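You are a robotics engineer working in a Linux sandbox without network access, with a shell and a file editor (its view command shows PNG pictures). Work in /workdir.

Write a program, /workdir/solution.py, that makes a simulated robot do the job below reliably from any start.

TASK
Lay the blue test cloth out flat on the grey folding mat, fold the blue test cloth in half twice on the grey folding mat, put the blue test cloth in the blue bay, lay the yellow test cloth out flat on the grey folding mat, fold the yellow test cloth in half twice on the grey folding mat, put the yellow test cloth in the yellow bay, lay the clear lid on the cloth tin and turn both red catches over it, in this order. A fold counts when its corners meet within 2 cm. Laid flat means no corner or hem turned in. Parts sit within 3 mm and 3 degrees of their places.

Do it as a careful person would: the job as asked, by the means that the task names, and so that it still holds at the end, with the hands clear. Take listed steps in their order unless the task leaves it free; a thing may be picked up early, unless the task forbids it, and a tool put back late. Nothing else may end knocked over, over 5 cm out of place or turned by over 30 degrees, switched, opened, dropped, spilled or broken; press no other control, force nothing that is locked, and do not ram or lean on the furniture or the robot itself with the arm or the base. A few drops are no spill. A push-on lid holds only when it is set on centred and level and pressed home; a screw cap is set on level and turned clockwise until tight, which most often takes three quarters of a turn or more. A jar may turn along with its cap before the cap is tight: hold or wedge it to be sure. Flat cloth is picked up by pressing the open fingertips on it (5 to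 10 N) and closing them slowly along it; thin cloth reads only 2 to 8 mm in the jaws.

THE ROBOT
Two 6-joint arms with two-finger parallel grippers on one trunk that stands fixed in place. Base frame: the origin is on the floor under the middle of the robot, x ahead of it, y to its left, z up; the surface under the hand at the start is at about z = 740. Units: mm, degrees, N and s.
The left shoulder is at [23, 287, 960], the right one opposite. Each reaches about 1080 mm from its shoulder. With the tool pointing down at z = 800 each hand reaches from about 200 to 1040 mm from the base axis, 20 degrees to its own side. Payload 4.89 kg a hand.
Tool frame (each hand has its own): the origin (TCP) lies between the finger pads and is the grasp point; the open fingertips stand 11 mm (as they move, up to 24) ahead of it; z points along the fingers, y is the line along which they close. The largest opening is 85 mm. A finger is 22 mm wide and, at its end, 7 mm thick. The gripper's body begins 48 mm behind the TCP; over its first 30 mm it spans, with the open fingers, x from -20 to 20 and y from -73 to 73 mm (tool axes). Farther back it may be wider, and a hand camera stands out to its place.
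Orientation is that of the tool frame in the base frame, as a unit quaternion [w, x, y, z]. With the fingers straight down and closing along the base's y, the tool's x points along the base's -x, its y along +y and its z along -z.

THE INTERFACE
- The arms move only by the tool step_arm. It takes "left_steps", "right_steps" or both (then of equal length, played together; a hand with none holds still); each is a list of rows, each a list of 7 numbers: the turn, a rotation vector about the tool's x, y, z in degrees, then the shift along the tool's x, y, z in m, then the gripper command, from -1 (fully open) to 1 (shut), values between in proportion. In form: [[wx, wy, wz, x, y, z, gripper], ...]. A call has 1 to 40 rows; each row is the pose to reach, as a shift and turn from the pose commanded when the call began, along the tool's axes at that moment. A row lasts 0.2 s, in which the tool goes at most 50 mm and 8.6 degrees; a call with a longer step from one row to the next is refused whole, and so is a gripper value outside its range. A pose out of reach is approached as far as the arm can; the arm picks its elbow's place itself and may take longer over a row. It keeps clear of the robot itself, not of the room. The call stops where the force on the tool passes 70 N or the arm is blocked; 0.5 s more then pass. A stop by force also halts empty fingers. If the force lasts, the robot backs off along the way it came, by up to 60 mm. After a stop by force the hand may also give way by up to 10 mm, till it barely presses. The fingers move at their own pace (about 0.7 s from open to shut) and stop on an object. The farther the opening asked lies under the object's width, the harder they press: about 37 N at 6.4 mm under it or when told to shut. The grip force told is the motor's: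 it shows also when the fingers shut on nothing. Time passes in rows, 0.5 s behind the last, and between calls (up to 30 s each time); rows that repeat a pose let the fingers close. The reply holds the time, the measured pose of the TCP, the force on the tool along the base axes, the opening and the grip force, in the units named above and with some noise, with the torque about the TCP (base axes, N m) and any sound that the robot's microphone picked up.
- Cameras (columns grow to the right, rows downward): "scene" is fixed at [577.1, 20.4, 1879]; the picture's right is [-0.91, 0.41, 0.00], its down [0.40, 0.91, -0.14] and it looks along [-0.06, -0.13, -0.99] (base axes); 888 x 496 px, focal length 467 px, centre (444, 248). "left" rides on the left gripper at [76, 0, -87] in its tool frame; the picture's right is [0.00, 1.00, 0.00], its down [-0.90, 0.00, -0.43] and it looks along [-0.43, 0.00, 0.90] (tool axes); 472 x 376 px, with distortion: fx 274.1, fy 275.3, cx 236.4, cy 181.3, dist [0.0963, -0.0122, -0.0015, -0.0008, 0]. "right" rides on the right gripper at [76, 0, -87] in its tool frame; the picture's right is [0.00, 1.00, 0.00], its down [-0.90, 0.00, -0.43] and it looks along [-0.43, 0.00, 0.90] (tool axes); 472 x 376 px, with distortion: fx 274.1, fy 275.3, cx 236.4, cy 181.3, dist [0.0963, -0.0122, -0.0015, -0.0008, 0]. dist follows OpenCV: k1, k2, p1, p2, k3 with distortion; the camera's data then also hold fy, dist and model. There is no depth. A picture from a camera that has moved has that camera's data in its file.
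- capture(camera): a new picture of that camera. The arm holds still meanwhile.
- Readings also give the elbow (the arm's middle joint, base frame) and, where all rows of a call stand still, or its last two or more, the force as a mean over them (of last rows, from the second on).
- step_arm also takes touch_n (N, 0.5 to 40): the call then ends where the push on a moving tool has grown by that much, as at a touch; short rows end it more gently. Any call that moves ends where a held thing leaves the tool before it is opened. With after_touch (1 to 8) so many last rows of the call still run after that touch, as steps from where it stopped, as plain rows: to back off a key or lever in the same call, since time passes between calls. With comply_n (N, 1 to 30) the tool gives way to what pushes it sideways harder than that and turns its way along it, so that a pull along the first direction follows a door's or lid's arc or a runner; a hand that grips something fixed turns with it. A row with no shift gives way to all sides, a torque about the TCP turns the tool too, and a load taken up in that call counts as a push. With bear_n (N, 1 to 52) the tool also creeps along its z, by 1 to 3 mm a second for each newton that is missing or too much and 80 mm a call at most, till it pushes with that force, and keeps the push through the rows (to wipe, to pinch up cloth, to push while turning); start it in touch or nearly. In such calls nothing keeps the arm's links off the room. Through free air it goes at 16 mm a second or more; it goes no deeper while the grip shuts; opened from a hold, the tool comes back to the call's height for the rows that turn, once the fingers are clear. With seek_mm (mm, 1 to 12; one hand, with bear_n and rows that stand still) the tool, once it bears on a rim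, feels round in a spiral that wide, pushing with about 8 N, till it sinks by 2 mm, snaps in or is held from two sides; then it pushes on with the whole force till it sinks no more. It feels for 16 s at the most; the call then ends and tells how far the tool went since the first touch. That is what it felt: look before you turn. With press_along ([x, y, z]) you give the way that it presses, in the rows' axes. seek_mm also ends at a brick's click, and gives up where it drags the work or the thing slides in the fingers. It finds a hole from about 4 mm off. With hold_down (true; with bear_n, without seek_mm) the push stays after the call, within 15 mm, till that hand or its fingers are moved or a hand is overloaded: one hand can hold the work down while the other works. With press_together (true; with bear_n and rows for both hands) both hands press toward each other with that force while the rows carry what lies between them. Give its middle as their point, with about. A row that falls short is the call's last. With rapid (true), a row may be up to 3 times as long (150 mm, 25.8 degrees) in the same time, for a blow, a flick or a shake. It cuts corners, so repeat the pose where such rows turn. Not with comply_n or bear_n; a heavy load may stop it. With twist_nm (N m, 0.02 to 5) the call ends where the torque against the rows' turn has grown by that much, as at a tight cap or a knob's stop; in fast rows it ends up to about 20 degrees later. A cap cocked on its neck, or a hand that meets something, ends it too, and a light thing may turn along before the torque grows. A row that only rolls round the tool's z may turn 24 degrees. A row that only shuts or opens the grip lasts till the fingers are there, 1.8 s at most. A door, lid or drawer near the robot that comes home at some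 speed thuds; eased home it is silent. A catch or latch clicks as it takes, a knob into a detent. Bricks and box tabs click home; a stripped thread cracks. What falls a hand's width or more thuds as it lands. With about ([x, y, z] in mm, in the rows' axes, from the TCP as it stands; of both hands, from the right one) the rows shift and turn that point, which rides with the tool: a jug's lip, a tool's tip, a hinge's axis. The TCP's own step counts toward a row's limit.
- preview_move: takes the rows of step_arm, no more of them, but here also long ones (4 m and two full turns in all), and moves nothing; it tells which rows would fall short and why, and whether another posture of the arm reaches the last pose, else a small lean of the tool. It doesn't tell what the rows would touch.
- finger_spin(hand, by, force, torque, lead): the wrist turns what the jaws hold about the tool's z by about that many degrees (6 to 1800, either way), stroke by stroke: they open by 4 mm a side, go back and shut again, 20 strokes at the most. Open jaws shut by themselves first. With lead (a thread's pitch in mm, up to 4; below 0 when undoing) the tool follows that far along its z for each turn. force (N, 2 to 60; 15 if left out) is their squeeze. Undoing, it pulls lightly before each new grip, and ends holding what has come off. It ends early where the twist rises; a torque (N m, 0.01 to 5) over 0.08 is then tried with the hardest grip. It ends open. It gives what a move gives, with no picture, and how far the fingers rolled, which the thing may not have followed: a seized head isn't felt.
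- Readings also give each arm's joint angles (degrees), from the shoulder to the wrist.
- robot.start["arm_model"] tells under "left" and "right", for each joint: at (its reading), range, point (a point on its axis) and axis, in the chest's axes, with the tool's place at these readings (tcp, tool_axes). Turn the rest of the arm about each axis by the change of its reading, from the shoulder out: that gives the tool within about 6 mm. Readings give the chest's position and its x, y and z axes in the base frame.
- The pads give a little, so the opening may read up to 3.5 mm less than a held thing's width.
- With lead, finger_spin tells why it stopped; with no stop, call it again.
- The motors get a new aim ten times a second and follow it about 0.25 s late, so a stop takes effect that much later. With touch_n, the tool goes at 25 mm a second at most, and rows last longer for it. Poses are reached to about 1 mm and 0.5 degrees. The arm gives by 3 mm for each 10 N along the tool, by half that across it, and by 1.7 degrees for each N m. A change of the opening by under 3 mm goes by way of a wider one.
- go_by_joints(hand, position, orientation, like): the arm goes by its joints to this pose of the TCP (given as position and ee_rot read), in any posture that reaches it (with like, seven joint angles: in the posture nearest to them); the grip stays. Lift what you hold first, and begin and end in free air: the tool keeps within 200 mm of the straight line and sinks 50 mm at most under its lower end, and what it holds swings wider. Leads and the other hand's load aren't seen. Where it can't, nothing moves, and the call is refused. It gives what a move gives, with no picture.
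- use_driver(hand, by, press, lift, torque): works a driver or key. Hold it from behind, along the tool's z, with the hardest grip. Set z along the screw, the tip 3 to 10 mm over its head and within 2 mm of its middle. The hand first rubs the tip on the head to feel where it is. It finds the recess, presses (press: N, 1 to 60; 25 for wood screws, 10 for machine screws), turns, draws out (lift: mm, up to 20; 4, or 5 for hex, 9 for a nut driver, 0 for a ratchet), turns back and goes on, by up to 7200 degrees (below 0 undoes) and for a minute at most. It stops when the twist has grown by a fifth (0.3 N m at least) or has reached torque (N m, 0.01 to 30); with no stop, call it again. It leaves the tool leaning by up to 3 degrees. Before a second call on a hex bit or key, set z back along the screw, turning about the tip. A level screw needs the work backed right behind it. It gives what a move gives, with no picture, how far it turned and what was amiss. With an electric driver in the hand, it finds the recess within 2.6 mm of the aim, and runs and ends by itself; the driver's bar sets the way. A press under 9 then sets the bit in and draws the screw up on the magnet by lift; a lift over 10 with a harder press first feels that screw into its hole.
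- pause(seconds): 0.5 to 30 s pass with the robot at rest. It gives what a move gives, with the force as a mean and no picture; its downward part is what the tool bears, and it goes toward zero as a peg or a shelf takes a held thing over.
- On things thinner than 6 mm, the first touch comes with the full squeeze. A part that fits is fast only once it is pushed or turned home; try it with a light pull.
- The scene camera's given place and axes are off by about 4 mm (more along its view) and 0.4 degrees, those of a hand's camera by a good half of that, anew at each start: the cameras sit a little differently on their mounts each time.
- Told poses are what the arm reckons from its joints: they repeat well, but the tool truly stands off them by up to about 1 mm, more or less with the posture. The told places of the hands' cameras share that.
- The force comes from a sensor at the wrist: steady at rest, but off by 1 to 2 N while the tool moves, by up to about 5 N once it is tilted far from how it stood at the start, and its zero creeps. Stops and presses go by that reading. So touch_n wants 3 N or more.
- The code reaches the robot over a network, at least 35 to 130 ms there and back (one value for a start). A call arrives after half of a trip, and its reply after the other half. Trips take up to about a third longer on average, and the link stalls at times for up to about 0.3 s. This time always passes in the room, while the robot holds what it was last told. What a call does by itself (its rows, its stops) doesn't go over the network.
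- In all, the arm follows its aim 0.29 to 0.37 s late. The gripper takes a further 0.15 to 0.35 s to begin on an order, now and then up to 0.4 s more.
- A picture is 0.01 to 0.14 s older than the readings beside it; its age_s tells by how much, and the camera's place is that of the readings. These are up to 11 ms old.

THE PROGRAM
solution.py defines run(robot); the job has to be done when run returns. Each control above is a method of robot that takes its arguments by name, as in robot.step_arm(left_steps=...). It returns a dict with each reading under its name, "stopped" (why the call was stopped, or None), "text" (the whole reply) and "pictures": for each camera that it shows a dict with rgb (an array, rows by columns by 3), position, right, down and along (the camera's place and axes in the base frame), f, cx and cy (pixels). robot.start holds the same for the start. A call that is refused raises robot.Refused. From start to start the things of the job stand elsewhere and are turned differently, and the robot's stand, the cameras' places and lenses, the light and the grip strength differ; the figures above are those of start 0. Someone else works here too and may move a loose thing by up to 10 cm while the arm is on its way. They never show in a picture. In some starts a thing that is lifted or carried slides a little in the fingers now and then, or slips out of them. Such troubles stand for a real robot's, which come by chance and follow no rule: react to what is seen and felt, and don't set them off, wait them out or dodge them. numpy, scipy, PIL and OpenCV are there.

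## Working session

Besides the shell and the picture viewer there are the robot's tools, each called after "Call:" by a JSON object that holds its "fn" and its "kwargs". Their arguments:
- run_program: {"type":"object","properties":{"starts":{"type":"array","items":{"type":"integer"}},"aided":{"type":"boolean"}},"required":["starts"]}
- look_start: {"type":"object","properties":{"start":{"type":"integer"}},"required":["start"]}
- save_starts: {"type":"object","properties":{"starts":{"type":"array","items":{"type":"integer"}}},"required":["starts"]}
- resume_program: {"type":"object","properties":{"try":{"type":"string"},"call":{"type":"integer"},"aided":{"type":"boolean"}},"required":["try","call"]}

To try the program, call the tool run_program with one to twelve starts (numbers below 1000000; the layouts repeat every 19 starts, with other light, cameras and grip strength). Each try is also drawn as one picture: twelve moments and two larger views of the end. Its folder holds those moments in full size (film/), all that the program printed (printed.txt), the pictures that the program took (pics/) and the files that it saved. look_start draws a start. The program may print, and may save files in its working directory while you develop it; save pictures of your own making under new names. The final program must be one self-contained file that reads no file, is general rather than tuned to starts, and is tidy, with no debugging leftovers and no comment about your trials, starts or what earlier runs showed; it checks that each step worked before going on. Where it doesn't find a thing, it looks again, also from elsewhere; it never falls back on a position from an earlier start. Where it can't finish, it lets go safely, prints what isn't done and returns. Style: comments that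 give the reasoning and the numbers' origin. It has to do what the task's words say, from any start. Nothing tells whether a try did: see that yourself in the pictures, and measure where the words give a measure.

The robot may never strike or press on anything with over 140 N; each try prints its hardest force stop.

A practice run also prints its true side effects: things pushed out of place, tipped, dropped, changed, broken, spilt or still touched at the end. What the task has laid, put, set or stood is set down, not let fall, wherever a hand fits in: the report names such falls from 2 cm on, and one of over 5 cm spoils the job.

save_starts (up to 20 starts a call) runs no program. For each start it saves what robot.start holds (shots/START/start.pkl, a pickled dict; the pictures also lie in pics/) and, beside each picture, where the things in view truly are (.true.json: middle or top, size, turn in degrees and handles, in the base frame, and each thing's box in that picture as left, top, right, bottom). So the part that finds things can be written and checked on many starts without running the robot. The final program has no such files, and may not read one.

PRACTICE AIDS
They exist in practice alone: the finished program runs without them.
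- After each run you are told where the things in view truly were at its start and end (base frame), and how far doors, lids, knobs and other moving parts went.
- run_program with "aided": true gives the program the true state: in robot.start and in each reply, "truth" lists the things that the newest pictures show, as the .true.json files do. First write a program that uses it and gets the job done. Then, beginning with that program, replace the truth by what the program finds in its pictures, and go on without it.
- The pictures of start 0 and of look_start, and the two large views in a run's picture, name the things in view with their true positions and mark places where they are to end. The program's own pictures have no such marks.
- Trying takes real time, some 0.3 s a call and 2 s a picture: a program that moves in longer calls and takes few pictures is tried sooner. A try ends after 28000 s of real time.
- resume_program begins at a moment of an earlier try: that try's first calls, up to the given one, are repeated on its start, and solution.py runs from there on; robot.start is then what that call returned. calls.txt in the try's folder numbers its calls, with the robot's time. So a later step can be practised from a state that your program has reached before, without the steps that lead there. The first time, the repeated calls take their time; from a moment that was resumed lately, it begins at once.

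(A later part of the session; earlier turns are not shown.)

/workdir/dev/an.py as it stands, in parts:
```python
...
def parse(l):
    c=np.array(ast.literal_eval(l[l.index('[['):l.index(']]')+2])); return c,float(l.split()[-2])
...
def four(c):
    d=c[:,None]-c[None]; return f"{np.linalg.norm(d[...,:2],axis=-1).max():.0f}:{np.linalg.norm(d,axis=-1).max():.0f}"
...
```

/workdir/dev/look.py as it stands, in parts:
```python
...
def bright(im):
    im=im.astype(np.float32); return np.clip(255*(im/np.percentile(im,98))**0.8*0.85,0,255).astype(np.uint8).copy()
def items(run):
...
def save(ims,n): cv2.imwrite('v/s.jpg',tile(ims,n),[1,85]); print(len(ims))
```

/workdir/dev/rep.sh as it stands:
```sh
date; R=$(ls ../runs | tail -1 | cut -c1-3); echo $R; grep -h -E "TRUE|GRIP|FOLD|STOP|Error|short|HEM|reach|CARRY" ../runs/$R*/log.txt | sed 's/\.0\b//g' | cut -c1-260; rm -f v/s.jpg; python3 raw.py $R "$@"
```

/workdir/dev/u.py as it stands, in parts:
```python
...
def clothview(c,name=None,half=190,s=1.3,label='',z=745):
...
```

View /workdir/dev/v/s.jpg

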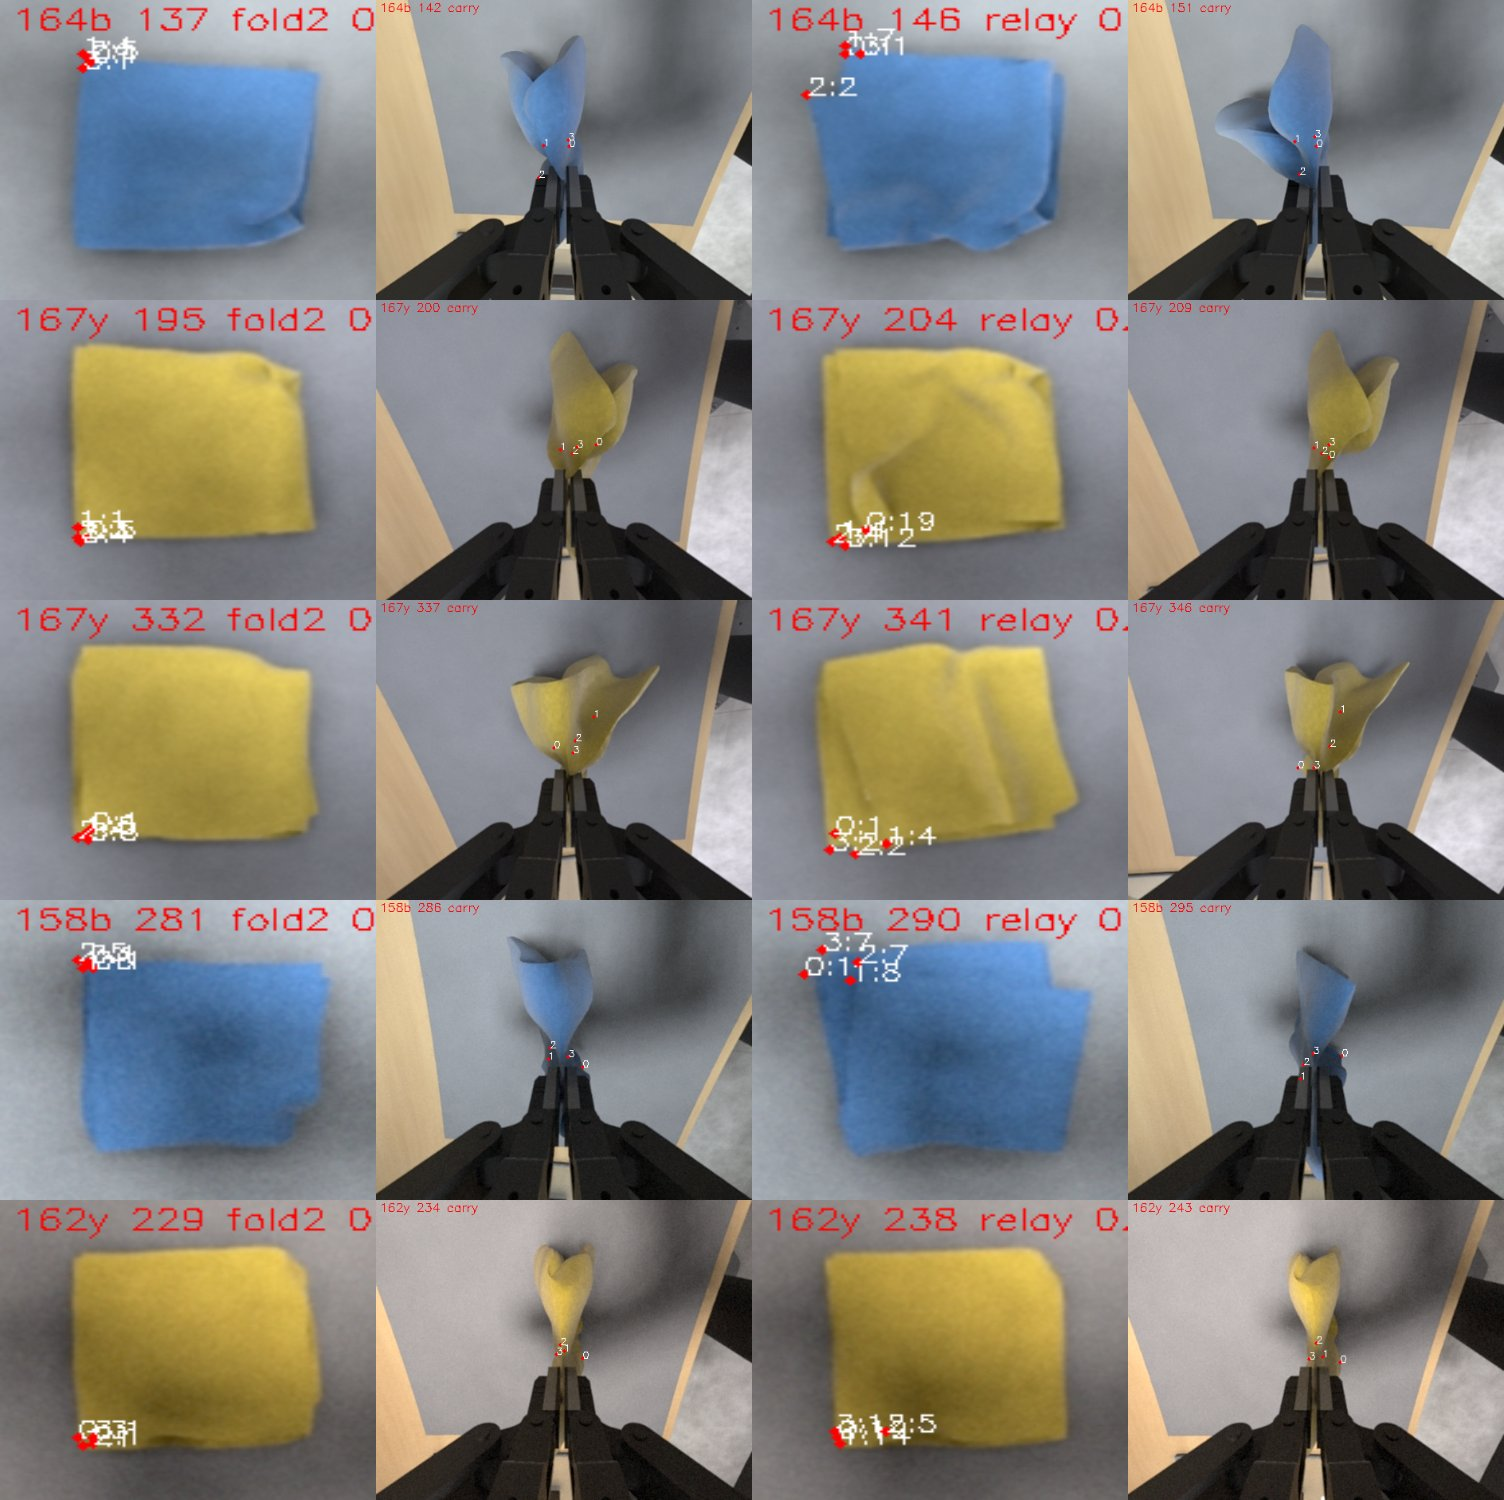

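```bash
cd /workdir/dev; sed -n 500,600p p4_064.py; python3 an.py 064 hold | cut -c1-260
```

```text
        if not grips["left"]:
            self.release(HANDS)
            return False
        # A bunch reads over 5.5 mm.
        if not (self.shut(grips, 2) and max(map(arms.gap, HANDS)) < 5.5):
            self.reopen(grips)
            return False
        middle, half = (grips["left"].end + grips["right"].end) / 2, norm(grips["left"].end - grips["right"].end) / 2
        onward = vec(self.sense, 0)
        goal = vec(self.mat.centre[0] + 18 * self.sense, max(self.mat.centre[1] - 110, -250))

        def pose(hand, place, z, yaw=90, tilt=0, step=None):
            lean = -way(yaw) * (grips[hand].lean @ inward) - onward * tilt
            return tips(at(place + SIDE[hand] * half * way(yaw), MAT_Z + z), down(-SIDE[hand] * 90 + yaw - 90, lean), 0, step)

        yaw, start = heading(-inward), goal - 190 * onward
        arms.move({h: [pose(h, middle, 70, yaw, 0, 20), pose(h, middle, 148, yaw, 0, 20), pose(h, start + 40 * onward, 148, 90, 0, 30), pose(h, start, 136, 90, 0, 20),
                       (), ()] for h in HANDS})
        good = self.hangs_together(start + vec(0, half)) and self.holds(HANDS)
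        tell(self.colour, 'hang')
        arms.move({h: [pose(h, goal - 165 * onward, 120, 90, 4, 20), pose(h, goal - 110 * onward, 84, 90, 12, 25), pose(h, goal - 38 * onward, 32, 90, 22, 25),
                       pose(h, goal, 15, 90, 25, 18)] for h in HANDS})
        self.release(HANDS, 0.5 * onward, 24)
        self.held = [goal + vec(0, -half), goal + vec(0, half)]
        return good

    def bay(self):
        tin = self.bench.tin
        return Box(tin.centre + 90 * self.sense * way(tin.yaw), tin.yaw, (174, 174))

    def stow(self, packet):
        """Hang the packet by the middle of its last fold, and draw it into its bay over the wall between the bays.

        Hanging along the weave, no layer can lag behind another.
        """
        arms = self.arms
        quad = packet.quad()
        arms.view("right", eye(at(quad[0 if self.sense > 0 else 3] + vec(25 * self.sense, -10), MAT_Z), 100, -90, 45)); tell(self.colour, 'packet')
        self.bench.see_tin()
        bay = self.bay()
        first, last = quad[2:] if self.sense > 0 else quad[:2]
        inward = left_of(unit(last - first))
        rim = (first + last) / 2
        rim = rim - packet.depth(rim) * inward
        if OPT['hold'] == 'A':
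            grip = Grip(rim + 5 * inward, rim + 17 * inward, 50, heading(inward) + 90).facing(90).leaning(18 * inward)
            grip.press = -2.0
            arms.move({"right": [grip.pose(50, 100), grip.pose(50, 20), grip.pose(50, 2, 9), ()]})
            held = self.shut({"right": grip}, 2)
        else:
            grip = plough(rim, inward, 38, 5).facing(90)
            grip.press = 0.0
            held = self.take({"right": grip})
        if not held:
            self.release(["right"])
            return False
        hang = 140 - norm(grip.end - rim)

        def pose(ahead, z, lean=0, step=25):
            return tips(at(bay.centre + ahead * self.sense * way(bay.yaw), z), down(90 + bay.yaw, vec(self.sense * lean, -TIN_LEAN)), 0, step)

        end, high = hang - 66, WALL_Z + hang + 25
        arms.move({"right": [tips(at(grip.end + 0.4 * hang * inward, MAT_Z + 0.8 * hang), down(grip.yaw), 0, 20),
                             tips(at(grip.end + 0.8 * hang * inward, high), down(grip.yaw), 0, 25), pose(-115, high, 0, 30), (), ()]})
        arms.look("right"); tell(self.colour, 'carry')
        arms.move({"right": [pose(-105, WALL_Z + hang - 8, 0, 20), pose(-40, WALL_Z + 0.55 * hang), pose(end - 22, 785, 4, 18), pose(end, 764, 6, 12), ()]})
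        dbg('GAP', arms.gap("right"))
        place = arms.pos("right")
        arms.move({"right": [(None, None, 24), (), (place + vec(4 * self.sense, 0, 35), None, None, 12), (place + vec(0, 30, 130),)]})
        return True

    def is_stowed(self):
        self.arms.view("right", eye(at(self.bay().centre, 744), 230, -90, TIN_LEAN))
        tell(self.colour, 'bay')
        self.arms.view("right", eye(at(self.bay().centre + vec(-45 * self.sense, 45), 744), 180, -90, 0))
        tell(self.colour, 'near')
        dbg('BAY', self.bay().centre, self.bay().yaw)
        return True

    def deal_with(self, heap):
        outline = self.find(heap)
        for _ in range(6):
            vary(self)
            flat = self.flatten(outline)
            folded = self.fold_once(flat)
            outline = self.find(self.middle)
            if not folded:
                continue
            tell(self.colour, 'fold1')
            corner = 0 if self.sense > 0 else 3
            for _ in range(3):
                if not self.is_folded(outline, vec(CLOTH + 2, CLOTH / 2)):
                    break
                good = self.fold_again(outline)
                outline = self.find(self.middle)
                tell(self.colour, 'fold2')
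                if good and (self.is_folded(outline, vec(140, 140)) or outline.area < 0.31 * CLOTH ** 2) and self.stow(outline):
                    if self.is_stowed():
                        return
            dbg('REDO')
            enough(self.arms)
132b f>46 h>66 h>94 ~99 | z1 F1 4:4/9:10 b-5 w63 F2 25:25 bay 16:17 A
132y f>33 B>50 B>!49 n>49 f>(slip)!48 B>91 ~99 i100 q>F96 !
132y ~89 q>94 ~99 i100 | z11 F1 5:12/2:4 (reach)(reach)(slip)F2 273:273 REDO<run_path>.Trouble: time t=505
133b f>68 B>95 ~100 | z5 F1 3:6/1:1 (reach)(reach)(slip)F2 276:276 REDO
133b B>73 B>96 ~98 | z9 F1 3:3/5:11 b0 w48 F2 21:21 #bay 15:16 B
133y f>28 B>49 B>81 B>83 q>94 ~99 | z12 F1 8:14/4:5 b0 w51 F2 14:15 #bay 93:94 B t=560
134b f>46 h>66 B>86 q>95 ~95 i98 q>95 ~100 | z10 F1 4:5/5:5 b0 w32 F2 15:16 bay 9:12 A
134y f>33 B>83 h>97 ~100 | z3 F1 2:2/1:3 b-0 w48 F2 15:15 bay 100:100 A DONE t=624
135b f>38 h>#65 h>92 ~100 | z1 F1 4:4/5:5 b-0 w50 F2 16:16 #bay 92:92 B
135y f>47 B>53 B>80 h>93 ~97 (stop)i98 q>F99 | z19 F1 4:4/11:24 b-0 w69 F2 17:17 bay 72:85 B DONE t=573
136b f>36 B>65 h>98 | z1 F1 5:5/3:4 b-6 w84 F2 150:150 bay 124:127 B
136y f>42 B>51 B>79 h>92 ~98 | z12 F1 2:5/5:5 (reach)(reach)(slip)F2 273:273 REDO
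136y B>55 h>90 ~98 | z9 F1 6:8/8:9 (reach)(reach)(slip)F2 274:274 REDO
136y B>41 <run_path>.Trouble: time t=519
137b f>53 h>71 B>82 h>95 ~100 | z11 F1 9:17/1:4 (reach)(reach)(slip)F2 276:276 REDO
137b B>63 h>96 ~98 i100 | z8 F1 4:4/6:6 b-0 !F2 241:241 REDO
137b B>#74 h>#78 h>99 ~100 | z12 F1 4:11/2:2 b0 w25 F2 16:16 bay 103:103 A<run_path>.Trouble: time t=576
138b f>36 B>42 B>64 h>(slip)!59 n>!56 f>46 B>79 h>#84 q>98 ~99 i100 | z7 F1 1:1/1:11 (reach)(reach)(slip)F2 273:273 (reach)(reach)(slip)F2 270:270 REDO
138b B>63 B>91 ~100 | z2 F1 11:11/5:5 b-0 w34 F2 13:13 bay 11:11 A<run_path>.Trouble: time t=531
139b f>44 B>70 h>94 ~98 | z9 F1 6:6/7:12 b-4 w32 F2 11:17 #bay 136:137 B
139y f>43 B>57 h>94 ~98 | z4 F1 6:7/7:7 (reach)(reach)(slip)F2 278:278 REDO
139y B>#81 h>89 ~99 q>98 ~99 | z6 F1 3:7/1:5 b-3 w47 F2 19:20 bay 12:20 A t=625
140b f>47 B>61 B>68 B>90 ~96 i98 | z9 F1 2:8/4:4 (reach)(reach)(slip)F2 276:276 (reach)(reach)(slip)F2 275:275 REDO
140b h>97 | z4 F1 9:9/7:8 b0 w51 F2 17:19 bay 29:30 B
140y f>31 B>41 B>80 h>93 ~99 | z1 F1 7:7/3:3 b-0 w39 F2 11:11 bay 21:21 B t=584
141b f>43 h>51 B>83 h>92 ~98 | z4 F1 3:8/0:4 (reach)(reach)(slip)F2 275:275 REDO
141b B>54 B>90 ~97 (stop)i99 | z10 F1 4:12/2:2 (reach)(reach)(slip)F2 272:272 (reach)(reach)(slip)F2 271:271 REDO
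141b B>38 h>#92 ~98 i99 q>F93 ~99 i99 | z17 F1 11:11/7:7 b-1 w44 F2 38:38 bay 47:48 A<run_path>.Trouble: time t=620
142b f>27 B>#51 B>83 h>94 ~99 | z1 F1 1:1/1:3 b-4 w106 (reach)F2 93:93 bay 148:148 A
142y f>49 B>69 h>89 ~95 q>94 ~97 q>95 ~100 | z4 F1 8:8/5:7 b0 w34 F2 17:17 bay 17:17 A t=510
143b f>52 h>83 h>97 ~99 | z1 F1 5:5/6:6 b-0 w36 F2 8:8 bay 23:24 B
143y f>29 B>29 n>50 h>91 ~96 i98 q>98 ~99 (stop)i99 q>92 ~97 i100 q>93 ~100 | z8 F1 4:4/3:5 b0 w54 F2 25:25 bay 143:143 B t=616
```

```bash
cd /workdir/dev; for r in 056 057 058 059 060 061 062 063; do echo "== $r"; grep -h "^KW" ../runs/${r}_*/log.txt | tr ' ' '\n' | sort | uniq -c | awk '{printf "%s ",$2}'; echo; grep -h "TRUE bay" ../runs/${r}_*/log.txt | wc -l; done; sed -n '/def stow/,$p' p4_063.py | head -70
```

```text
== 056

0
== 057

0
== 058
KW a=1 
1
== 059
KW a=1 
1
== 060
KW a=1 
0
== 061
KW a=1 
1
== 062
KW a=1 
0
== 063
KW flip=0 flip=1 high=120 high=75 land=4 land=5.5 lean=14 lean=25 light=3.5 
9
    def stow(self, packet):
        """Draw the packet by its folded corner, where all four layers are one, along the diagonal of its bay."""
        arms = self.arms
        onward = vec(self.sense, 0)
        quad = packet.quad()
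        arms.view("right", eye(at(quad[0 if self.sense > 0 else 3] + vec(25 * self.sense, -10), MAT_Z), 100, -90, 45)); tell(self.colour, 'packet')
        self.bench.see_tin()
        bay = self.bay()
        for attempt in range(3):
            spot = quad[2 if self.sense > 0 else 1] + vec(0, 12 + 5 * attempt) - (17 + 5 * attempt) * onward
            grip = Grip(spot + 12 * onward, spot, 50, 90).facing(90).leaning(-18 * onward)
            grip.press = -2.0
            arms.move({"right": [grip.pose(50, 100), grip.pose(50, 20), grip.pose(50, 2, 9), ()]})
            if self.shut({"right": grip}, 2):
                break
            self.release(["right"])
        else:
            return False
        frame = turn(UP, bay.yaw)[:2, :2] * (self.sense, -1)

        def pose(ahead, across, z, lean, step=25):
            return tips(at(bay.centre + frame @ (ahead, across), MAT_Z + z), down(90 + bay.yaw, vec(0, -lean)), 0, step)

        high = OPT['high']
        entry = pose(-100, -100, high, 18)
        arms.move({"right": [tips(at(spot + 0.15 * (entry[0][:2] - spot), MAT_Z + 0.6 * high), down(90, vec(0, -10)), 0, 25), entry,
                             pose(-25, -5, min(high, 90), 20), pose(38, 48, 36, 23, 18), pose(60, 58, 18, 23, 12), ()]})
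        dbg('GAP', arms.gap("right"))
        place = arms.pos("right")
        arms.move({"right": [(None, None, 22), (), (place + 30 * UP, None, None, 12), (place + vec(0, 50, 130),)]})
        return True

    def is_stowed(self):
        self.arms.view("right", eye(at(self.bay().centre, 744), 230, -90, TIN_LEAN))
        tell(self.colour, 'bay')
        self.arms.view("right", eye(at(self.bay().centre + vec(-45 * self.sense, 45), 744), 180, -90, 0))
        tell(self.colour, 'near')
        dbg('BAY', self.bay().centre, self.bay().yaw)
        return True

    def deal_with(self, heap):
        outline = self.find(heap)
        for _ in range(6):
            vary(self)
            flat = self.flatten(outline)
            folded = self.fold_once(flat)
            outline = self.find(self.middle)
            if not folded:
                continue
            tell(self.colour, 'fold1')
            corner = 0 if self.sense > 0 else 3
            for _ in range(3):
                if not self.is_folded(outline, vec(CLOTH + 2, CLOTH / 2)):
                    break
                good = self.fold_again(outline)
                outline = self.find(self.middle)
                tell(self.colour, 'fold2')
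                if good and (self.is_folded(outline, vec(140, 140)) or outline.area < 0.31 * CLOTH ** 2) and self.stow(outline):
                    if self.is_stowed():
                        return
            dbg('REDO')
            enough(self.arms)
            self.unfold(outline.quad()[corner], outline.centre)
            outline = self.find(self.middle)
        raise Trouble(f"the {self.colour} cloth does not fold well")
```

```bash
cd /workdir/dev; for f in p4_old.py p4_050.py p4_055.py; do echo "== $f"; sed -n '/def stow/,/^    def [a-z_]*(self[^)]*):$/p' $f | head -32; done; grep -l "def stow\|def carry" *.py; for d in ../runs/*; do f=$d/log.txt; [ -f $f ] && echo "$(basename $d | cut -c1-3) $(grep -o '^\[[0-9]* [0-9]*s t=[0-9.]*' $f | tail -1)"; done | awk '{n[$1]++; gsub("s","",$3); gsub("t=","",$4); if($4+0>m[$1]){m[$1]=$4; r[$1]=$3}} END{for(k in n) printf "%s n=%d sim=%d real=%d rate=%.1f\n",k,n[k],m[k],r[k],r[k]/m[k]}' | sort | awk '{printf "%s | ",$0}'; ls ../runs | tail -3; cat ../runs/066_start164/calls.txt | sed -n 135,143p | cut -c1-200
```

```text
== p4_old.py
    def stow(self, packet, bay):
        """Take all four layers by the middle of their open side and draw them in over the tin's near wall."""
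        arms = self.arms
        quad = packet.quad()
        quad = np.roll(quad, -OPT['side4'], 0)
        rim, inward = quad[:2].mean(0), left_of(unit(quad[1] - quad[0]))
        size = norm(quad[2:].mean(0) - rim)
        grip = plough(rim, inward, OPT['step4'], OPT['bite4']).facing(90 * OPT['side4'] - 90)
        out = way(bay.yaw - 90)

        def pose(place, z, yaw, lean=0, step=None, gap=0):
            return tips(at(place, z), down(yaw, out * lean), gap, step)

        held = self.take({"right": grip}, OPT['force4'])
        if not held:
            arms.move({"right": [pose(grip.end, MAT_Z + 16, grip.yaw, 0, 15)]})
            self.release(["right"], -inward)
            return False
        hang = size - OPT['bite4']
        end = bay.centre + out * (size / 2 - OPT['bite4'] + 4)
        lean = OPT['lean4']
        arms.move({"right": [pose(grip.end + 50 * inward, 765 + hang, grip.yaw, 0, 25), pose(bay.centre - 125 * out, 768 + hang, bay.yaw, 0, 30), (),
                             pose(bay.centre - 20 * out, 812, bay.yaw, 0.7 * lean, 20), pose(end - 12 * out, 785, bay.yaw, lean, 15),
                             pose(end, 764, bay.yaw, lean, 12)]})
        place = arms.pos("right")
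        arms.move({"right": [(None, None, 26), (), (place + 30 * UP, None, None, 12), (place + at(-50 * out, 130),)]})
        return True
== p4_050.py
    def stow(self, packet, bay):
        arms = self.arms
        onward = vec(self.sense, 0)
        spot = self.held[0] + vec(0, -OPT['out4'])
        grip = Grip(spot + 12 * onward, spot, 50, 90).facing(90)
        grip.lean = -onward * OPT['tilt4']
        arms.move({"right": [grip.pose(50, 80), grip.pose(50, 20), grip.pose(50, 2, 9), ()]})
        arms.look("right"); tell(self.colour, 'open4')
        shares = [*np.linspace(1, 0, 6), 0, 0]
        arms.play({"right": [grip.pose(50 * now, 2 + 2 * (1 - now))[:2] + (50 * then,) for now, then in zip(shares, shares[1:])]})
        dbg('GRIP', arms.gap("right")); arms.look("right"); tell(self.colour, 'shut4')
        diagonal = turn(UP, bay.yaw)[:2, :2] @ vec(self.sense, -1)

        def pose(place, z, lean, step=25, gap=0):
            return tips(at(place, z), down(90 + bay.yaw, vec(0, -lean)), gap, step)

        entry, end = bay.centre - 92 * diagonal, bay.centre + diagonal * vec(62, 52)
        high = OPT['high4']
        arms.move({"right": [pose(spot + 0.15 * (entry - spot), MAT_Z + 0.6 * high, 10), pose(entry, MAT_Z + high, 20), ()]})
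        arms.look("right"); tell(self.colour, 'entry')
        arms.move({"right": [pose(bay.centre - 10 * diagonal, MAT_Z + 0.5 * high + 30, 20), pose(end - 15 * diagonal, 778, 22, 18), pose(end, 760, 22, 12), ()]})
        place = arms.pos("right")
        arms.move({"right": [(None, None, 22), (), (place + 30 * UP, None, None, 12), (place + vec(0, 50, 130),)]})
        return True
== p4_055.py
    def stow(self, packet):
        """Hang the packet by its four corners, so that they stay together, and lay it in its bay."""
        arms = self.arms
        quad = packet.quad()
        stack = quad[0 if self.sense > 0 else 3]
        arms.view("right", eye(at(stack + vec(25 * self.sense, -10), MAT_Z), 100, -90, 45)); tell(self.colour, 'packet')
        inward = unit(quad.mean(0) - stack)
        rim = stack - packet.depth(stack) * inward
        for attempt in range(3):
            bite = OPT['bite4'] + 6 * attempt
            if OPT['grab'] == 'soft':
                grip = Grip(rim + (bite - 14) * inward, rim + bite * inward, 2 * bite + 6, heading(inward) + 90).facing(-90).leaning(8 * inward)
                grip.press = -2.0
                arms.move({"right": [grip.pose(grip.wide, 80), grip.pose(grip.wide, 20), grip.pose(grip.wide, 2, 9), ()]})
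                held = self.shut({"right": grip}, 1)
            else:
                grip = plough(rim, inward, bite, 5).facing(-90)
                grip.press = -0.5
                held = self.take({"right": grip}, OPT['force4'])
            arms.look("right"); tell(self.colour, 'shut4')
            if held:
                break
            self.release(["right"])
        else:
            return False
        aside = vec(0, -TIN_LEAN)
        arms.move({"right": [tips(at(grip.end + back * inward, MAT_Z + z), down(grip.yaw, aside), 0, 25) for back, z in ((20, 70), (60, 150), (90, 240))]})
        self.bench.see_tin(0)
        tell(self.colour, 'carry'); dbg('GAP', arms.gap("right"))
        bay = self.bay()
        onward = way(bay.yaw + 90 + 45 * self.sense)
        if OPT['lay'] == 'spin':
ed1.py
ed2.py
p4_050.py
p4_053.py
p4_054.py
p4_055.py
p4_063.py
p4_064.py
p4_065.py
p4_cloth.py
p4_old.py
x10.py
066_start165
066_start166
066_start167
135 275.0 s step_arm
136 279.2 s step_arm
137 279.3 s capture
138 284.2 s step_arm
139 286.9 s step_arm
140 287.9 s step_arm
141 290.6 s step_arm
142 290.6 s capture
143 296.1 s step_armawk: cmd. line:1: (FILENAME=- FNR=245) fatal: division by zero attempted
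```

```bash
cd /workdir/dev; cat > t54.py <<'EOF'
import glob,re
from an import parse,four
import collections
rate={}
for d in sorted(glob.glob('../runs/0*')):
    try: L=open(d+'/log.txt').read().split('\n')
    except: continue
    kw=''; prev=None; grip=''
    for l in L:
        m=re.match(r'\[\d+ (\d+)s t=([\d.]+)',l)
        if m: r=rate.setdefault(d[8:11],[set(),0,1]); r[0].add(d); r[1:]=max((r[1],r[2]),(float(m.group(2)),float(m.group(1))))
        if l.startswith('KW'): kw=' '.join(x for x in l.split()[1:] if re.match(r'\w+4=|grab|lay=|high',x))
        if l.startswith('GRIP'): grip=l[5:]
        if l.startswith('TRUE') and '[[' in l:
            w=l.split()
            try: c=parse(l)[0]
            except: continue
            if w[1] in('bay','stow','stowed') and d[8:11]<'064': print(d[8:].replace('_start','_'),w[2][0],kw,'g',grip,prev,'->',four(c))
            if w[1] in('fold2','packet','relay','press2'): prev=four(c)
print(' | '.join(f"{k} n{len(v[0])} {v[1]:.0f} {v[2]/max(v[1],1):.1f}" for k,v in rate.items() if k>'030'))
EOF
python3 t54.py
```

```text
009_19 y high=35 g 3.7 70:70 -> 58:59
009_22 b high=12 g 2.8 14:20 -> 23:28
009_23 y high=12 g 2.0 137:137 -> 125:130
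009_24 b high=12 g 2.0 160:160 -> 146:146
009_28 b high=35 g 2.1 183:183 -> 160:161
009_30 b high=12 g 2.0 39:48 -> 136:136
009_33 y high=12 g 1.7 223:224 -> 165:169
009_34 b high=12 g 2.1 277:277 -> 126:127
009_35 b high=12 g 2.4 190:191 -> 175:175
009_38 y high=12 g 2.4 187:188 -> 145:146
009_41 y high=12 g 9.9 138:139 -> 136:136
017_34 b  g 2.8 press 2.5 122:122 -> 108:109
040_0 b high=12 bite4=38 lean4=22 g 2.3 261:261 -> 228:229
040_0 y high=4 bite4=46 lean4=22 g 2.9 159:159 -> 229:230
040_1 b high=12 bite4=46 lean4=22 g 1.5 22:22 -> 124:132
040_1 y high=16 bite4=38 lean4=22 g 2.1 187:187 -> 246:246
040_17 b high=12 bite4=38 lean4=22 g 1.7 246:246 -> 207:208
040_17 y high=12 bite4=46 lean4=22 g 2.4 59:59 -> 333:333
040_18 b high=9 bite4=46 lean4=22 g 2.5 204:204 -> 264:264
040_18 y high=16 bite4=38 lean4=22 g 3.1 272:272 -> 184:185
040_2 b high=12 bite4=46 lean4=22 g 1.9 215:215 -> 216:216
040_2 y high=12 bite4=38 lean4=22 g 3.1 110:112 -> 126:126
040_3 b high=16 bite4=46 lean4=22 g 2.8 216:216 -> 206:206
040_3 y high=12 bite4=46 lean4=22 g 2.0 17:21 -> 123:124
040_4 b high=9 bite4=46 lean4=22 g 2.4 75:76 -> 110:110
040_4 y high=9 bite4=38 lean4=22 g 2.4 152:153 -> 169:170
040_5 b high=12 bite4=46 lean4=22 g 3.2 109:112 -> 119:119
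040_5 y high=12 bite4=46 lean4=22 g 6.4 56:56 -> 68:68
040_6 b high=12 bite4=46 lean4=22 g 3.6 253:253 -> 252:252
040_6 y high=12 bite4=38 lean4=22 g 2.0 201:201 -> 223:223
040_7 b high=12 bite4=38 lean4=22 g 1.5 162:162 -> 188:189
040_7 y high=4 bite4=38 lean4=22 g 1.5 19:19 -> 151:153
040_8 b high=4 bite4=46 lean4=22 g 10.1 49:53 -> 200:200
040_8 y high=12 bite4=38 lean4=22 g 1.6 208:208 -> 234:234
040_9 b high=12 bite4=38 lean4=22 g 1.4 51:52 -> 136:147
040_9 y high=16 bite4=38 lean4=22 g 2.9 159:159 -> 247:247
041_0 b high=12 side4=1 step4=2 force4=7 bite4=38 lean4=22 g 2.3 128:128 -> 177:177
041_0 y high=12 side4=0 step4=2 force4=7 bite4=38 lean4=22 g 2.9 23:34 -> 40:43
041_10 b high=12 side4=0 step4=2 force4=7 bite4=38 lean4=22 g 2.7 53:53 -> 51:51
041_10 y high=9 side4=1 step4=0.5 force4=7 bite4=38 lean4=22 g 2.3 26:31 -> 150:151
041_11 b high=12 side4=0 step4=2 force4=7 bite4=38 lean4=22 g 1.9 131:132 -> 112:119
041_11 y high=12 side4=1 step4=0.5 force4=7 bite4=46 lean4=22 g 3.0 34:34 -> 207:207
041_12 b high=12 side4=1 step4=0.5 force4=7 bite4=46 lean4=22 g 2.3 135:135 -> 161:161
041_12 y high=12 side4=0 step4=0.5 force4=7 bite4=38 lean4=22 g 2.3 20:27 -> 33:34
041_13 b high=9 side4=0 step4=0.5 force4=7 bite4=46 lean4=22 g 2.3 24:28 -> 42:42
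041_13 y high=9 side4=0 step4=0.5 force4=7 bite4=38 lean4=22 g 3.1 25:27 -> 26:26
041_14 b high=9 side4=1 step4=2 force4=7 bite4=46 lean4=22 g 2.7 41:43 -> 127:127
041_14 y high=9 side4=1 step4=2 force4=7 bite4=46 lean4=22 g 2.1 261:261 -> 239:239
041_15 b high=9 side4=1 step4=0.5 force4=7 bite4=46 lean4=22 g 2.9 22:23 -> 163:163
041_15 y high=9 side4=0 step4=2 force4=7 bite4=46 lean4=22 g 2.9 130:130 -> 137:138
041_16 b high=12 side4=0 step4=0.5 force4=7 bite4=46 lean4=22 g 2.8 147:148 -> 147:147
041_16 y high=12 side4=0 step4=2 force4=7 bite4=38 lean4=22 g 2.1 118:119 -> 216:216
041_18 b high=12 side4=0 step4=0.5 force4=7 bite4=46 lean4=22 g 8.4 286:286 -> 224:224
041_18 y high=12 side4=0 step4=0.5 force4=7 bite4=38 lean4=22 g 2.8 38:41 -> 37:39
041_2 b high=12 side4=1 step4=2 force4=7 bite4=46 lean4=22 g 2.8 35:36 -> 201:203
041_2 y high=12 side4=0 step4=0.5 force4=7 bite4=46 lean4=22 g 3.1 33:34 -> 39:39
041_7 b high=9 side4=1 step4=2 force4=7 bite4=38 lean4=22 g 3.0 21:34 -> 121:124
041_7 y high=12 side4=0 step4=0.5 force4=7 bite4=46 lean4=22 g 1.9 265:265 -> 304:304
041_9 b high=9 side4=0 step4=2 force4=7 bite4=46 lean4=22 g 2.5 13:13 -> 39:39
041_9 y high=9 side4=0 step4=2 force4=7 bite4=46 lean4=22 g 3.2 47:48 -> 41:41
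050_0 b high=12 side4=0 step4=1 force4=7 bite4=38 lean4=22 out4=2 tilt4=18 high4=80 g 7.2 8:12 -> 27:29
050_11 b high=9 side4=0 step4=1 force4=7 bite4=38 lean4=22 out4=7 tilt4=18 high4=80 g 3.3 17:18 -> 19:21
050_14 b high=9 side4=0 step4=1 force4=7 bite4=38 lean4=22 out4=7 tilt4=5 high4=120 g 2.1 31:31 -> 16:19
050_15 b high=12 side4=0 step4=1 force4=7 bite4=38 lean4=22 out4=7 tilt4=5 high4=120 g 1.6 67:68 -> 63:63
050_16 b high=12 side4=0 step4=1 force4=7 bite4=38 lean4=22 out4=2 tilt4=18 high4=120 g 2.8 20:23 -> 26:30
050_18 b high=9 side4=0 step4=1 force4=7 bite4=38 lean4=22 out4=2 tilt4=5 high4=120 g 2.5 30:30 -> 38:40
050_2 b high=12 side4=0 step4=1 force4=7 bite4=38 lean4=22 out4=7 tilt4=18 high4=120 g 3.1 15:16 -> 28:28
050_3 b high=9 side4=0 step4=1 force4=7 bite4=38 lean4=22 out4=7 tilt4=5 high4=80 g 0.0 29:29 -> 23:23
050_4 b high=12 side4=0 step4=1 force4=7 bite4=38 lean4=22 out4=2 tilt4=5 high4=80 g 2.4 215:215 -> 227:227
050_5 b high=12 side4=0 step4=1 force4=7 bite4=38 lean4=22 out4=7 tilt4=5 high4=80 g 3.2 21:22 -> 12:12
050_7 b high=12 side4=0 step4=1 force4=7 bite4=38 lean4=22 out4=7 tilt4=5 high4=120 g 1.5 75:76 -> 70:76
050_9 b high=9 side4=0 step4=1 force4=7 bite4=38 lean4=22 out4=2 tilt4=18 high4=120 g 2.2 13:13 -> 8:8
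053_0 b high=12 side4=0 step4=1 force4=7 bite4=38 lean4=22 spin4=25 g 2.0 11:12 -> 12:13
053_0 y high=9 side4=0 step4=1 force4=7 bite4=38 lean4=22 spin4=25 g 2.0 73:73 -> 87:87
053_1 b high=12 side4=0 step4=1 force4=7 bite4=38 lean4=22 spin4=25 g 2.1 89:92 -> 108:108
053_1 y high=12 side4=0 step4=1 force4=7 bite4=38 lean4=22 spin4=25 g 2.1 78:78 -> 87:87
053_11 b high=12 side4=0 step4=1 force4=7 bite4=38 lean4=22 spin4=0 g 3.7 20:20 -> 21:21
053_2 b high=9 side4=0 step4=1 force4=7 bite4=38 lean4=22 spin4=25 g 2.5 17:22 -> 22:22
053_2 y high=12 side4=0 step4=1 force4=7 bite4=38 lean4=22 spin4=25 g 2.8 13:13 -> 22:23
053_3 b high=12 side4=0 step4=1 force4=7 bite4=38 lean4=22 spin4=25 g 2.0 21:21 -> 38:39
053_9 b high=12 side4=0 step4=1 force4=7 bite4=38 lean4=22 spin4=25 g 2.5 22:22 -> 50:50
053_9 y high=12 side4=0 step4=1 force4=7 bite4=38 lean4=22 spin4=0 g 4.0 16:18 -> 10:15
054_100 b lay=brush grab=soft bite4=26 g 1.6 23:25 -> 155:155
054_101 b lay=brush grab=plough bite4=24 g 2.8 14:24 -> 18:24
054_101 y lay=floor grab=soft bite4=26 g 2.8 26:26 -> 39:39
054_102 b lay=brush grab=plough bite4=24 g 2.2 20:20 -> 11:16
054_102 y lay=brush grab=soft bite4=26 g 3.0 18:19 -> 5:9
054_104 b lay=floor grab=soft bite4=26 g 2.4 33:33 -> 31:31
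054_105 b lay=brush grab=soft bite4=18 g 2.0 12:13 -> 92:93
054_106 b lay=floor grab=soft bite4=26 g 2.8 17:17 -> 28:28
054_96 b lay=brush grab=soft bite4=18 g 6.8 21:24 -> 35:36
054_96 y lay=brush grab=soft bite4=18 g 1.9 17:17 -> 16:16
054_97 b lay=brush grab=plough bite4=24 g 1.7 25:36 -> 106:107
054_98 b lay=floor grab=plough bite4=24 g 1.9 46:46 -> 134:141
055_108 b lay=spin force4=4 grab=plough bite4=44 g 1.7 149:151 -> 250:251
055_108 y lay=same force4=7 grab=soft bite4=34 g 2.5 18:18 -> 130:130
055_110 b lay=spin force4=7 grab=soft bite4=34 g 2.8 15:15 -> 216:217
055_112 b lay=same force4=4 grab=soft bite4=34 g 3.2 13:13 -> 142:143
055_115 b lay=same force4=4 grab=soft bite4=34 g 3.1 25:26 -> 22:27
055_115 y lay=same force4=4 grab=plough bite4=34 g 1.9 14:14 -> 129:129
055_116 b lay=same force4=4 grab=plough bite4=44 g 2.9 12:14 -> 146:147
055_117 b lay=same force4=4 grab=plough bite4=44 g 3.2 39:47 -> 41:52
055_118 b lay=spin force4=7 grab=plough bite4=44 g 2.8 12:14 -> 108:113
055_118 y lay=same force4=7 grab=soft bite4=34 g 2.5 22:22 -> 130:131
055_119 b lay=same force4=7 grab=plough bite4=44 g 2.7 21:21 -> 126:129
058_118 b  g 0.0 245:245 -> 245:245
059_118 b  g 0.0 269:269 -> 269:269
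061_118 b  g 2.0 35:37 -> 47:48
063_121 b high=75 g 1.9 9:14 -> 16:20
063_121 y high=120 g 1.6 31:33 -> 21:24
063_122 b high=75 g 1.9 15:15 -> 19:19
063_124 b high=75 g 2.4 39:39 -> 11:21
063_126 b high=75 g 2.4 11:17 -> 25:25
063_127 b high=120 g 2.4 20:26 -> 29:29
063_128 b high=75 g 1.9 35:35 -> 37:37
063_128 y high=75 g 11.2 11:13 -> 21:23
063_130 b high=120 g 2.3 11:11 -> 10:12
031 n1 149 0.5 | 032 n1 154 0.5 | 033 n1 156 0.7 | 034 n1 160 0.7 | 035 n3 84 1.5 | 036 n6 175 1.6 | 037 n6 383 1.6 | 038 n4 313 1.2 | 039 n4 77 1.0 | 040 n12 721 3.1 | 041 n12 561 2.9 | 042 n1 120 0.7 | 043 n1 157 0.9 | 044 n1 120 0.5 | 045 n1 133 0.6 | 046 n1 148 0.9 | 047 n1 145 0.8 | 048 n1 163 1.3 | 049 n1 162 0.6 | 050 n12 276 3.4 | 051 n1 247 1.0 | 052 n12 224 2.5 | 053 n12 596 2.9 | 054 n12 814 2.6 | 055 n12 690 2.6 | 056 n1 218 1.8 | 057 n1 214 0.8 | 058 n1 191 0.6 | 059 n1 208 0.9 | 060 n1 155 0.8 | 061 n1 204 1.5 | 062 n1 164 1.2 | 063 n12 666 2.5 | 064 n12 625 4.1 | 065 n12 644 3.2 | 066 n12 1047 4.0
```

```bash
cd /workdir/dev; sed -n '/def fold(/,/def stow/p;/def fold_once(/,/def stow/p' p4_old.py | cut -c1-170 | head -90; for s in 0 9 12 13 15 2; do grep -h "TRUE fold2\|TRUE bay\|^KW" ../runs/041_start$s/log.txt | sed 's/.*side4=\(.\).*/side \1/' | cut -c1-140; done | head -30
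```

```text
    def fold_once(self, flat):
        """Lift the cloth by its middle line, so that the halves hang evenly, and lay it down toward the left."""
        arms = self.arms
        quad = flat.quad()
        near, far = quad[:2].mean(0), quad[2:].mean(0)
        along = unit(far - near)
        grips = {"left": pinch(near + 12 * along, along).facing(0), "right": pinch(far - 12 * along, along).facing(0)}
        if not self.take(grips):
            self.release(HANDS)
            return False
        half = norm(far - near) / 2 - 12
        top = MAT_Z + CLOTH / 2 + 14
        goal = vec(self.mat.centre[0] - 12, min(self.mat.centre[1] + 190, 20))

        def pose(hand, place, z, yaw=0, tilt=0, step=None):
            return tips(at(place - SIDE[hand] * half * way(yaw), z), down(yaw, vec(0, -tilt)), 0, step)

        arms.move({h: [pose(h, (near + far) / 2, MAT_Z + 85, heading(along), 0, 25), pose(h, (near + far) / 2, top, heading(along), 0, 25),
                       pose(h, goal - vec(0, 152), top, 0, 0, 30), (), pose(h, goal - vec(0, 50), MAT_Z + 32, 0, 20, 25),
                       pose(h, goal, MAT_Z + 14, 0, 25, 18)] for h in HANDS})
        self.release(HANDS, vec(0, 1), 24)
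        self.held = [goal + vec(-half, 0), goal + vec(half, 0)]
        return True

    def is_left_behind(self, places):
        """Whether the right hand's camera still sees cloth at these places."""
        plan = Plan(self.arms.look("right"), places.mean(0), vec(60, 60), grey=self.bench.grey)
        share = np.mean(plan.sample(plan.cloth_colour(self.colour), places) > 0.45)
        dbg('BEHIND', 100 * share, 100 * plan.sample(plan.seen, places).mean())
        return share > 0.3

    def fold_again(self, strip):
        """Carry the near end of the doubled cloth over to the far end."""
        arms = self.arms
        quad = strip.quad()
        across = unit(quad[0] - quad[1] + quad[3] - quad[2])
        along = -left_of(across)
        rim = quad[1] + OPT['inset2'] * unit(quad[0] - quad[1])
        grip = plough(rim, along, OPT['step2']).facing(90)
        end = quad[2] + OPT['inset2'] * unit(quad[3] - quad[2]) - along * (BITE - OPT['extra'])

        def pose(share, z, tilt, gap=0, step=22, onward=0):
            return tips(at(grip.end + share * (end - grip.end) + onward * along, MAT_Z + z), down(grip.yaw, -along * tilt), gap, step)

        tilt = OPT['tilt2']
        while tilt > 20 and arms.strain("right", [pose(0.5, 75, 30), pose(1, 15, tilt), pose(1, 39, tilt - 10, 20, onward=42)]) > 0:
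            tilt -= 4
        held = self.take({"right": grip}, OPT['force2'])
        arms.move({"right": [pose(0.2, 52, 0.2 * tilt), pose(0.5, 75, 0.6 * tilt), (), ()]})
        behind = self.is_left_behind(np.array([quad[1] + a * along + b * across for a in range(15, 41, 5) for b in range(5, 41, 5)]))
        tell(self.colour, 'held2'); dbg('TILT', tilt)
        if not held or behind or arms.gap("right") > 7:
            arms.move({"right": [pose(0.2, 52, 0.2 * tilt), pose(-0.05, 12, 0)]})
            self.release(["right"], -along)
            return False
        arms.move({"right": [pose(0.8, 49, 0.95 * tilt), pose(1, 15, tilt, step=12), (),
                             pose(1, 24, tilt, 20, onward=-5), (), (), pose(1, 39, tilt - 10, 20, 12, 42), pose(1, 90, 0.3 * tilt, 20, 40, 60)]})
        return True

    def stow(self, packet, bay):
side 1
TRUE fold2 blue [[541.0, -110.0, 746.0], [654.0, -86.0, 766.0], [668.0, -98.0, 744.0], [668.0, -97.0, 743.0]] 0.28 770.0
TRUE bay blue [[476.0, -512.0, 747.0], [551.0, -374.0, 768.0], [568.0, -361.0, 755.0], [560.0, -358.0, 750.0]] 0.25 803.0
side 0
TRUE fold2 yellow [[671.0, -90.0, 743.0], [402.0, -89.0, 743.0], [406.0, -88.0, 744.0], [659.0, -90.0, 746.0]] 0.5 761.0
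TRUE fold2 yellow [[671.0, -90.0, 743.0], [667.0, -93.0, 754.0], [679.0, -98.0, 767.0], [657.0, -93.0, 742.0]] 0.27 779.0
TRUE bay yellow [[739.0, -382.0, 745.0], [726.0, -390.0, 746.0], [716.0, -367.0, 761.0], [744.0, -396.0, 745.0]] 0.26 776.0
side 0
TRUE fold2 blue [[567.0, -101.0, 743.0], [568.0, -92.0, 743.0], [566.0, -93.0, 746.0], [575.0, -102.0, 744.0]] 0.27 762.0
TRUE bay blue [[462.0, -417.0, 746.0], [460.0, -421.0, 745.0], [469.0, -452.0, 745.0], [455.0, -416.0, 750.0]] 0.27 765.0
side 0
TRUE fold2 yellow [[569.0, -91.0, 749.0], [557.0, -85.0, 750.0], [589.0, -81.0, 745.0], [543.0, -92.0, 755.0]] 0.26 775.0
TRUE bay yellow [[659.0, -424.0, 750.0], [647.0, -450.0, 750.0], [636.0, -415.0, 757.0], [658.0, -450.0, 757.0]] 0.24 780.0
side 1
TRUE fold2 blue [[487.0, -129.0, 748.0], [618.0, -95.0, 753.0], [619.0, -108.0, 744.0], [619.0, -112.0, 743.0]] 0.3 773.0
TRUE bay blue [[445.0, -599.0, 769.0], [523.0, -577.0, 747.0], [524.0, -468.0, 747.0], [516.0, -454.0, 769.0]] 0.28 825.0
side 0
TRUE fold2 yellow [[623.0, -99.0, 749.0], [612.0, -100.0, 756.0], [631.0, -104.0, 762.0], [611.0, -107.0, 744.0]] 0.26 770.0
TRUE bay yellow [[692.0, -467.0, 749.0], [695.0, -500.0, 755.0], [698.0, -475.0, 761.0], [694.0, -487.0, 746.0]] 0.25 779.0
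side 0
TRUE fold2 blue [[668.0, -98.0, 767.0], [671.0, -91.0, 763.0], [658.0, -111.0, 748.0], [671.0, -99.0, 743.0]] 0.27 777.0
TRUE bay blue [[559.0, -396.0, 749.0], [548.0, -365.0, 749.0], [574.0, -398.0, 750.0], [558.0, -376.0, 745.0]] 0.26 776.0
side 0
TRUE fold2 yellow [[661.0, -86.0, 766.0], [677.0, -80.0, 769.0], [663.0, -101.0, 759.0], [662.0, -86.0, 750.0]] 0.25 774.0
TRUE bay yellow [[746.0, -380.0, 755.0], [733.0, -358.0, 749.0], [742.0, -358.0, 748.0], [739.0, -364.0, 745.0]] 0.26 775.0
side 1
TRUE fold2 blue [[681.0, -74.0, 743.0], [660.0, -80.0, 746.0], [670.0, -79.0, 762.0], [664.0, -85.0, 744.0]] 0.26 772.0
TRUE bay blue [[584.0, -369.0, 745.0], [522.0, -520.0, 749.0], [554.0, -514.0, 745.0], [530.0, -510.0, 745.0]] 0.26 781.0
side 0
TRUE fold2 yellow [[664.0, -101.0, 752.0], [648.0, -92.0, 766.0], [540.0, -115.0, 743.0], [668.0, -90.0, 743.0]] 0.3 777.0
```

```bash
cd /workdir/dev; cat > t55.py <<'EOF'
from look import *
from an import four
import sys
ims=[]
for run in sys.argv[1].split(','):
    its=[it for it in items(run) if it['tag'] in('fold2','relay','bay')]
    for a,b in zip(its,its[1:]):
        if a['tag']=='fold2' and b['tag']!='fold2' and float(four(a['c']).split(':')[0])<22:
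            im=bright(clothview(a['cap'],a['colour'],half=95,s=1.25,label=''))
            cv2.putText(im,f"{a['start']}{a['colour'][0]}{a['n']} {four(a['c']).split(':')[1]}>{four(b['c']).split(':')[1]}",(2,14),0,.55,(0,0,255),1)
            ims.append((float(four(b['c']).split(':')[1]),im))
save([im for _,im in sorted(ims,key=lambda x:x[0])],6)
EOF
python3 t55.py 065,066; sed -n '/def clothview/,/^def /p' u.py
```

```text
29
def clothview(c,name=None,half=190,s=1.3,label='',z=745):
    ts=[t for n,t in c['truth'].items() if 'test cloth' in n and (name is None or name in n)]
    if not ts: return np.zeros((10,10,3),np.uint8)
    t=min(ts,key=lambda t:t['centre'][0])
    x,y,_=t['centre']
    im=ortho(c['pic'],x-half,x+half,y-half,y+half,z,s)
    for k,o in enumerate(t['own_corners']):
        q=(int((y+half-o[1])/s),int((x+half-o[0])/s)); cv2.circle(im,q,2,(0,0,255),-1); cv2.putText(im,f'{k}:{int(o[2]-742)}',q,0,.4,(255,255,255))
    cv2.putText(im,label,(4,14),0,.5,(0,0,255),1)
    return im
```

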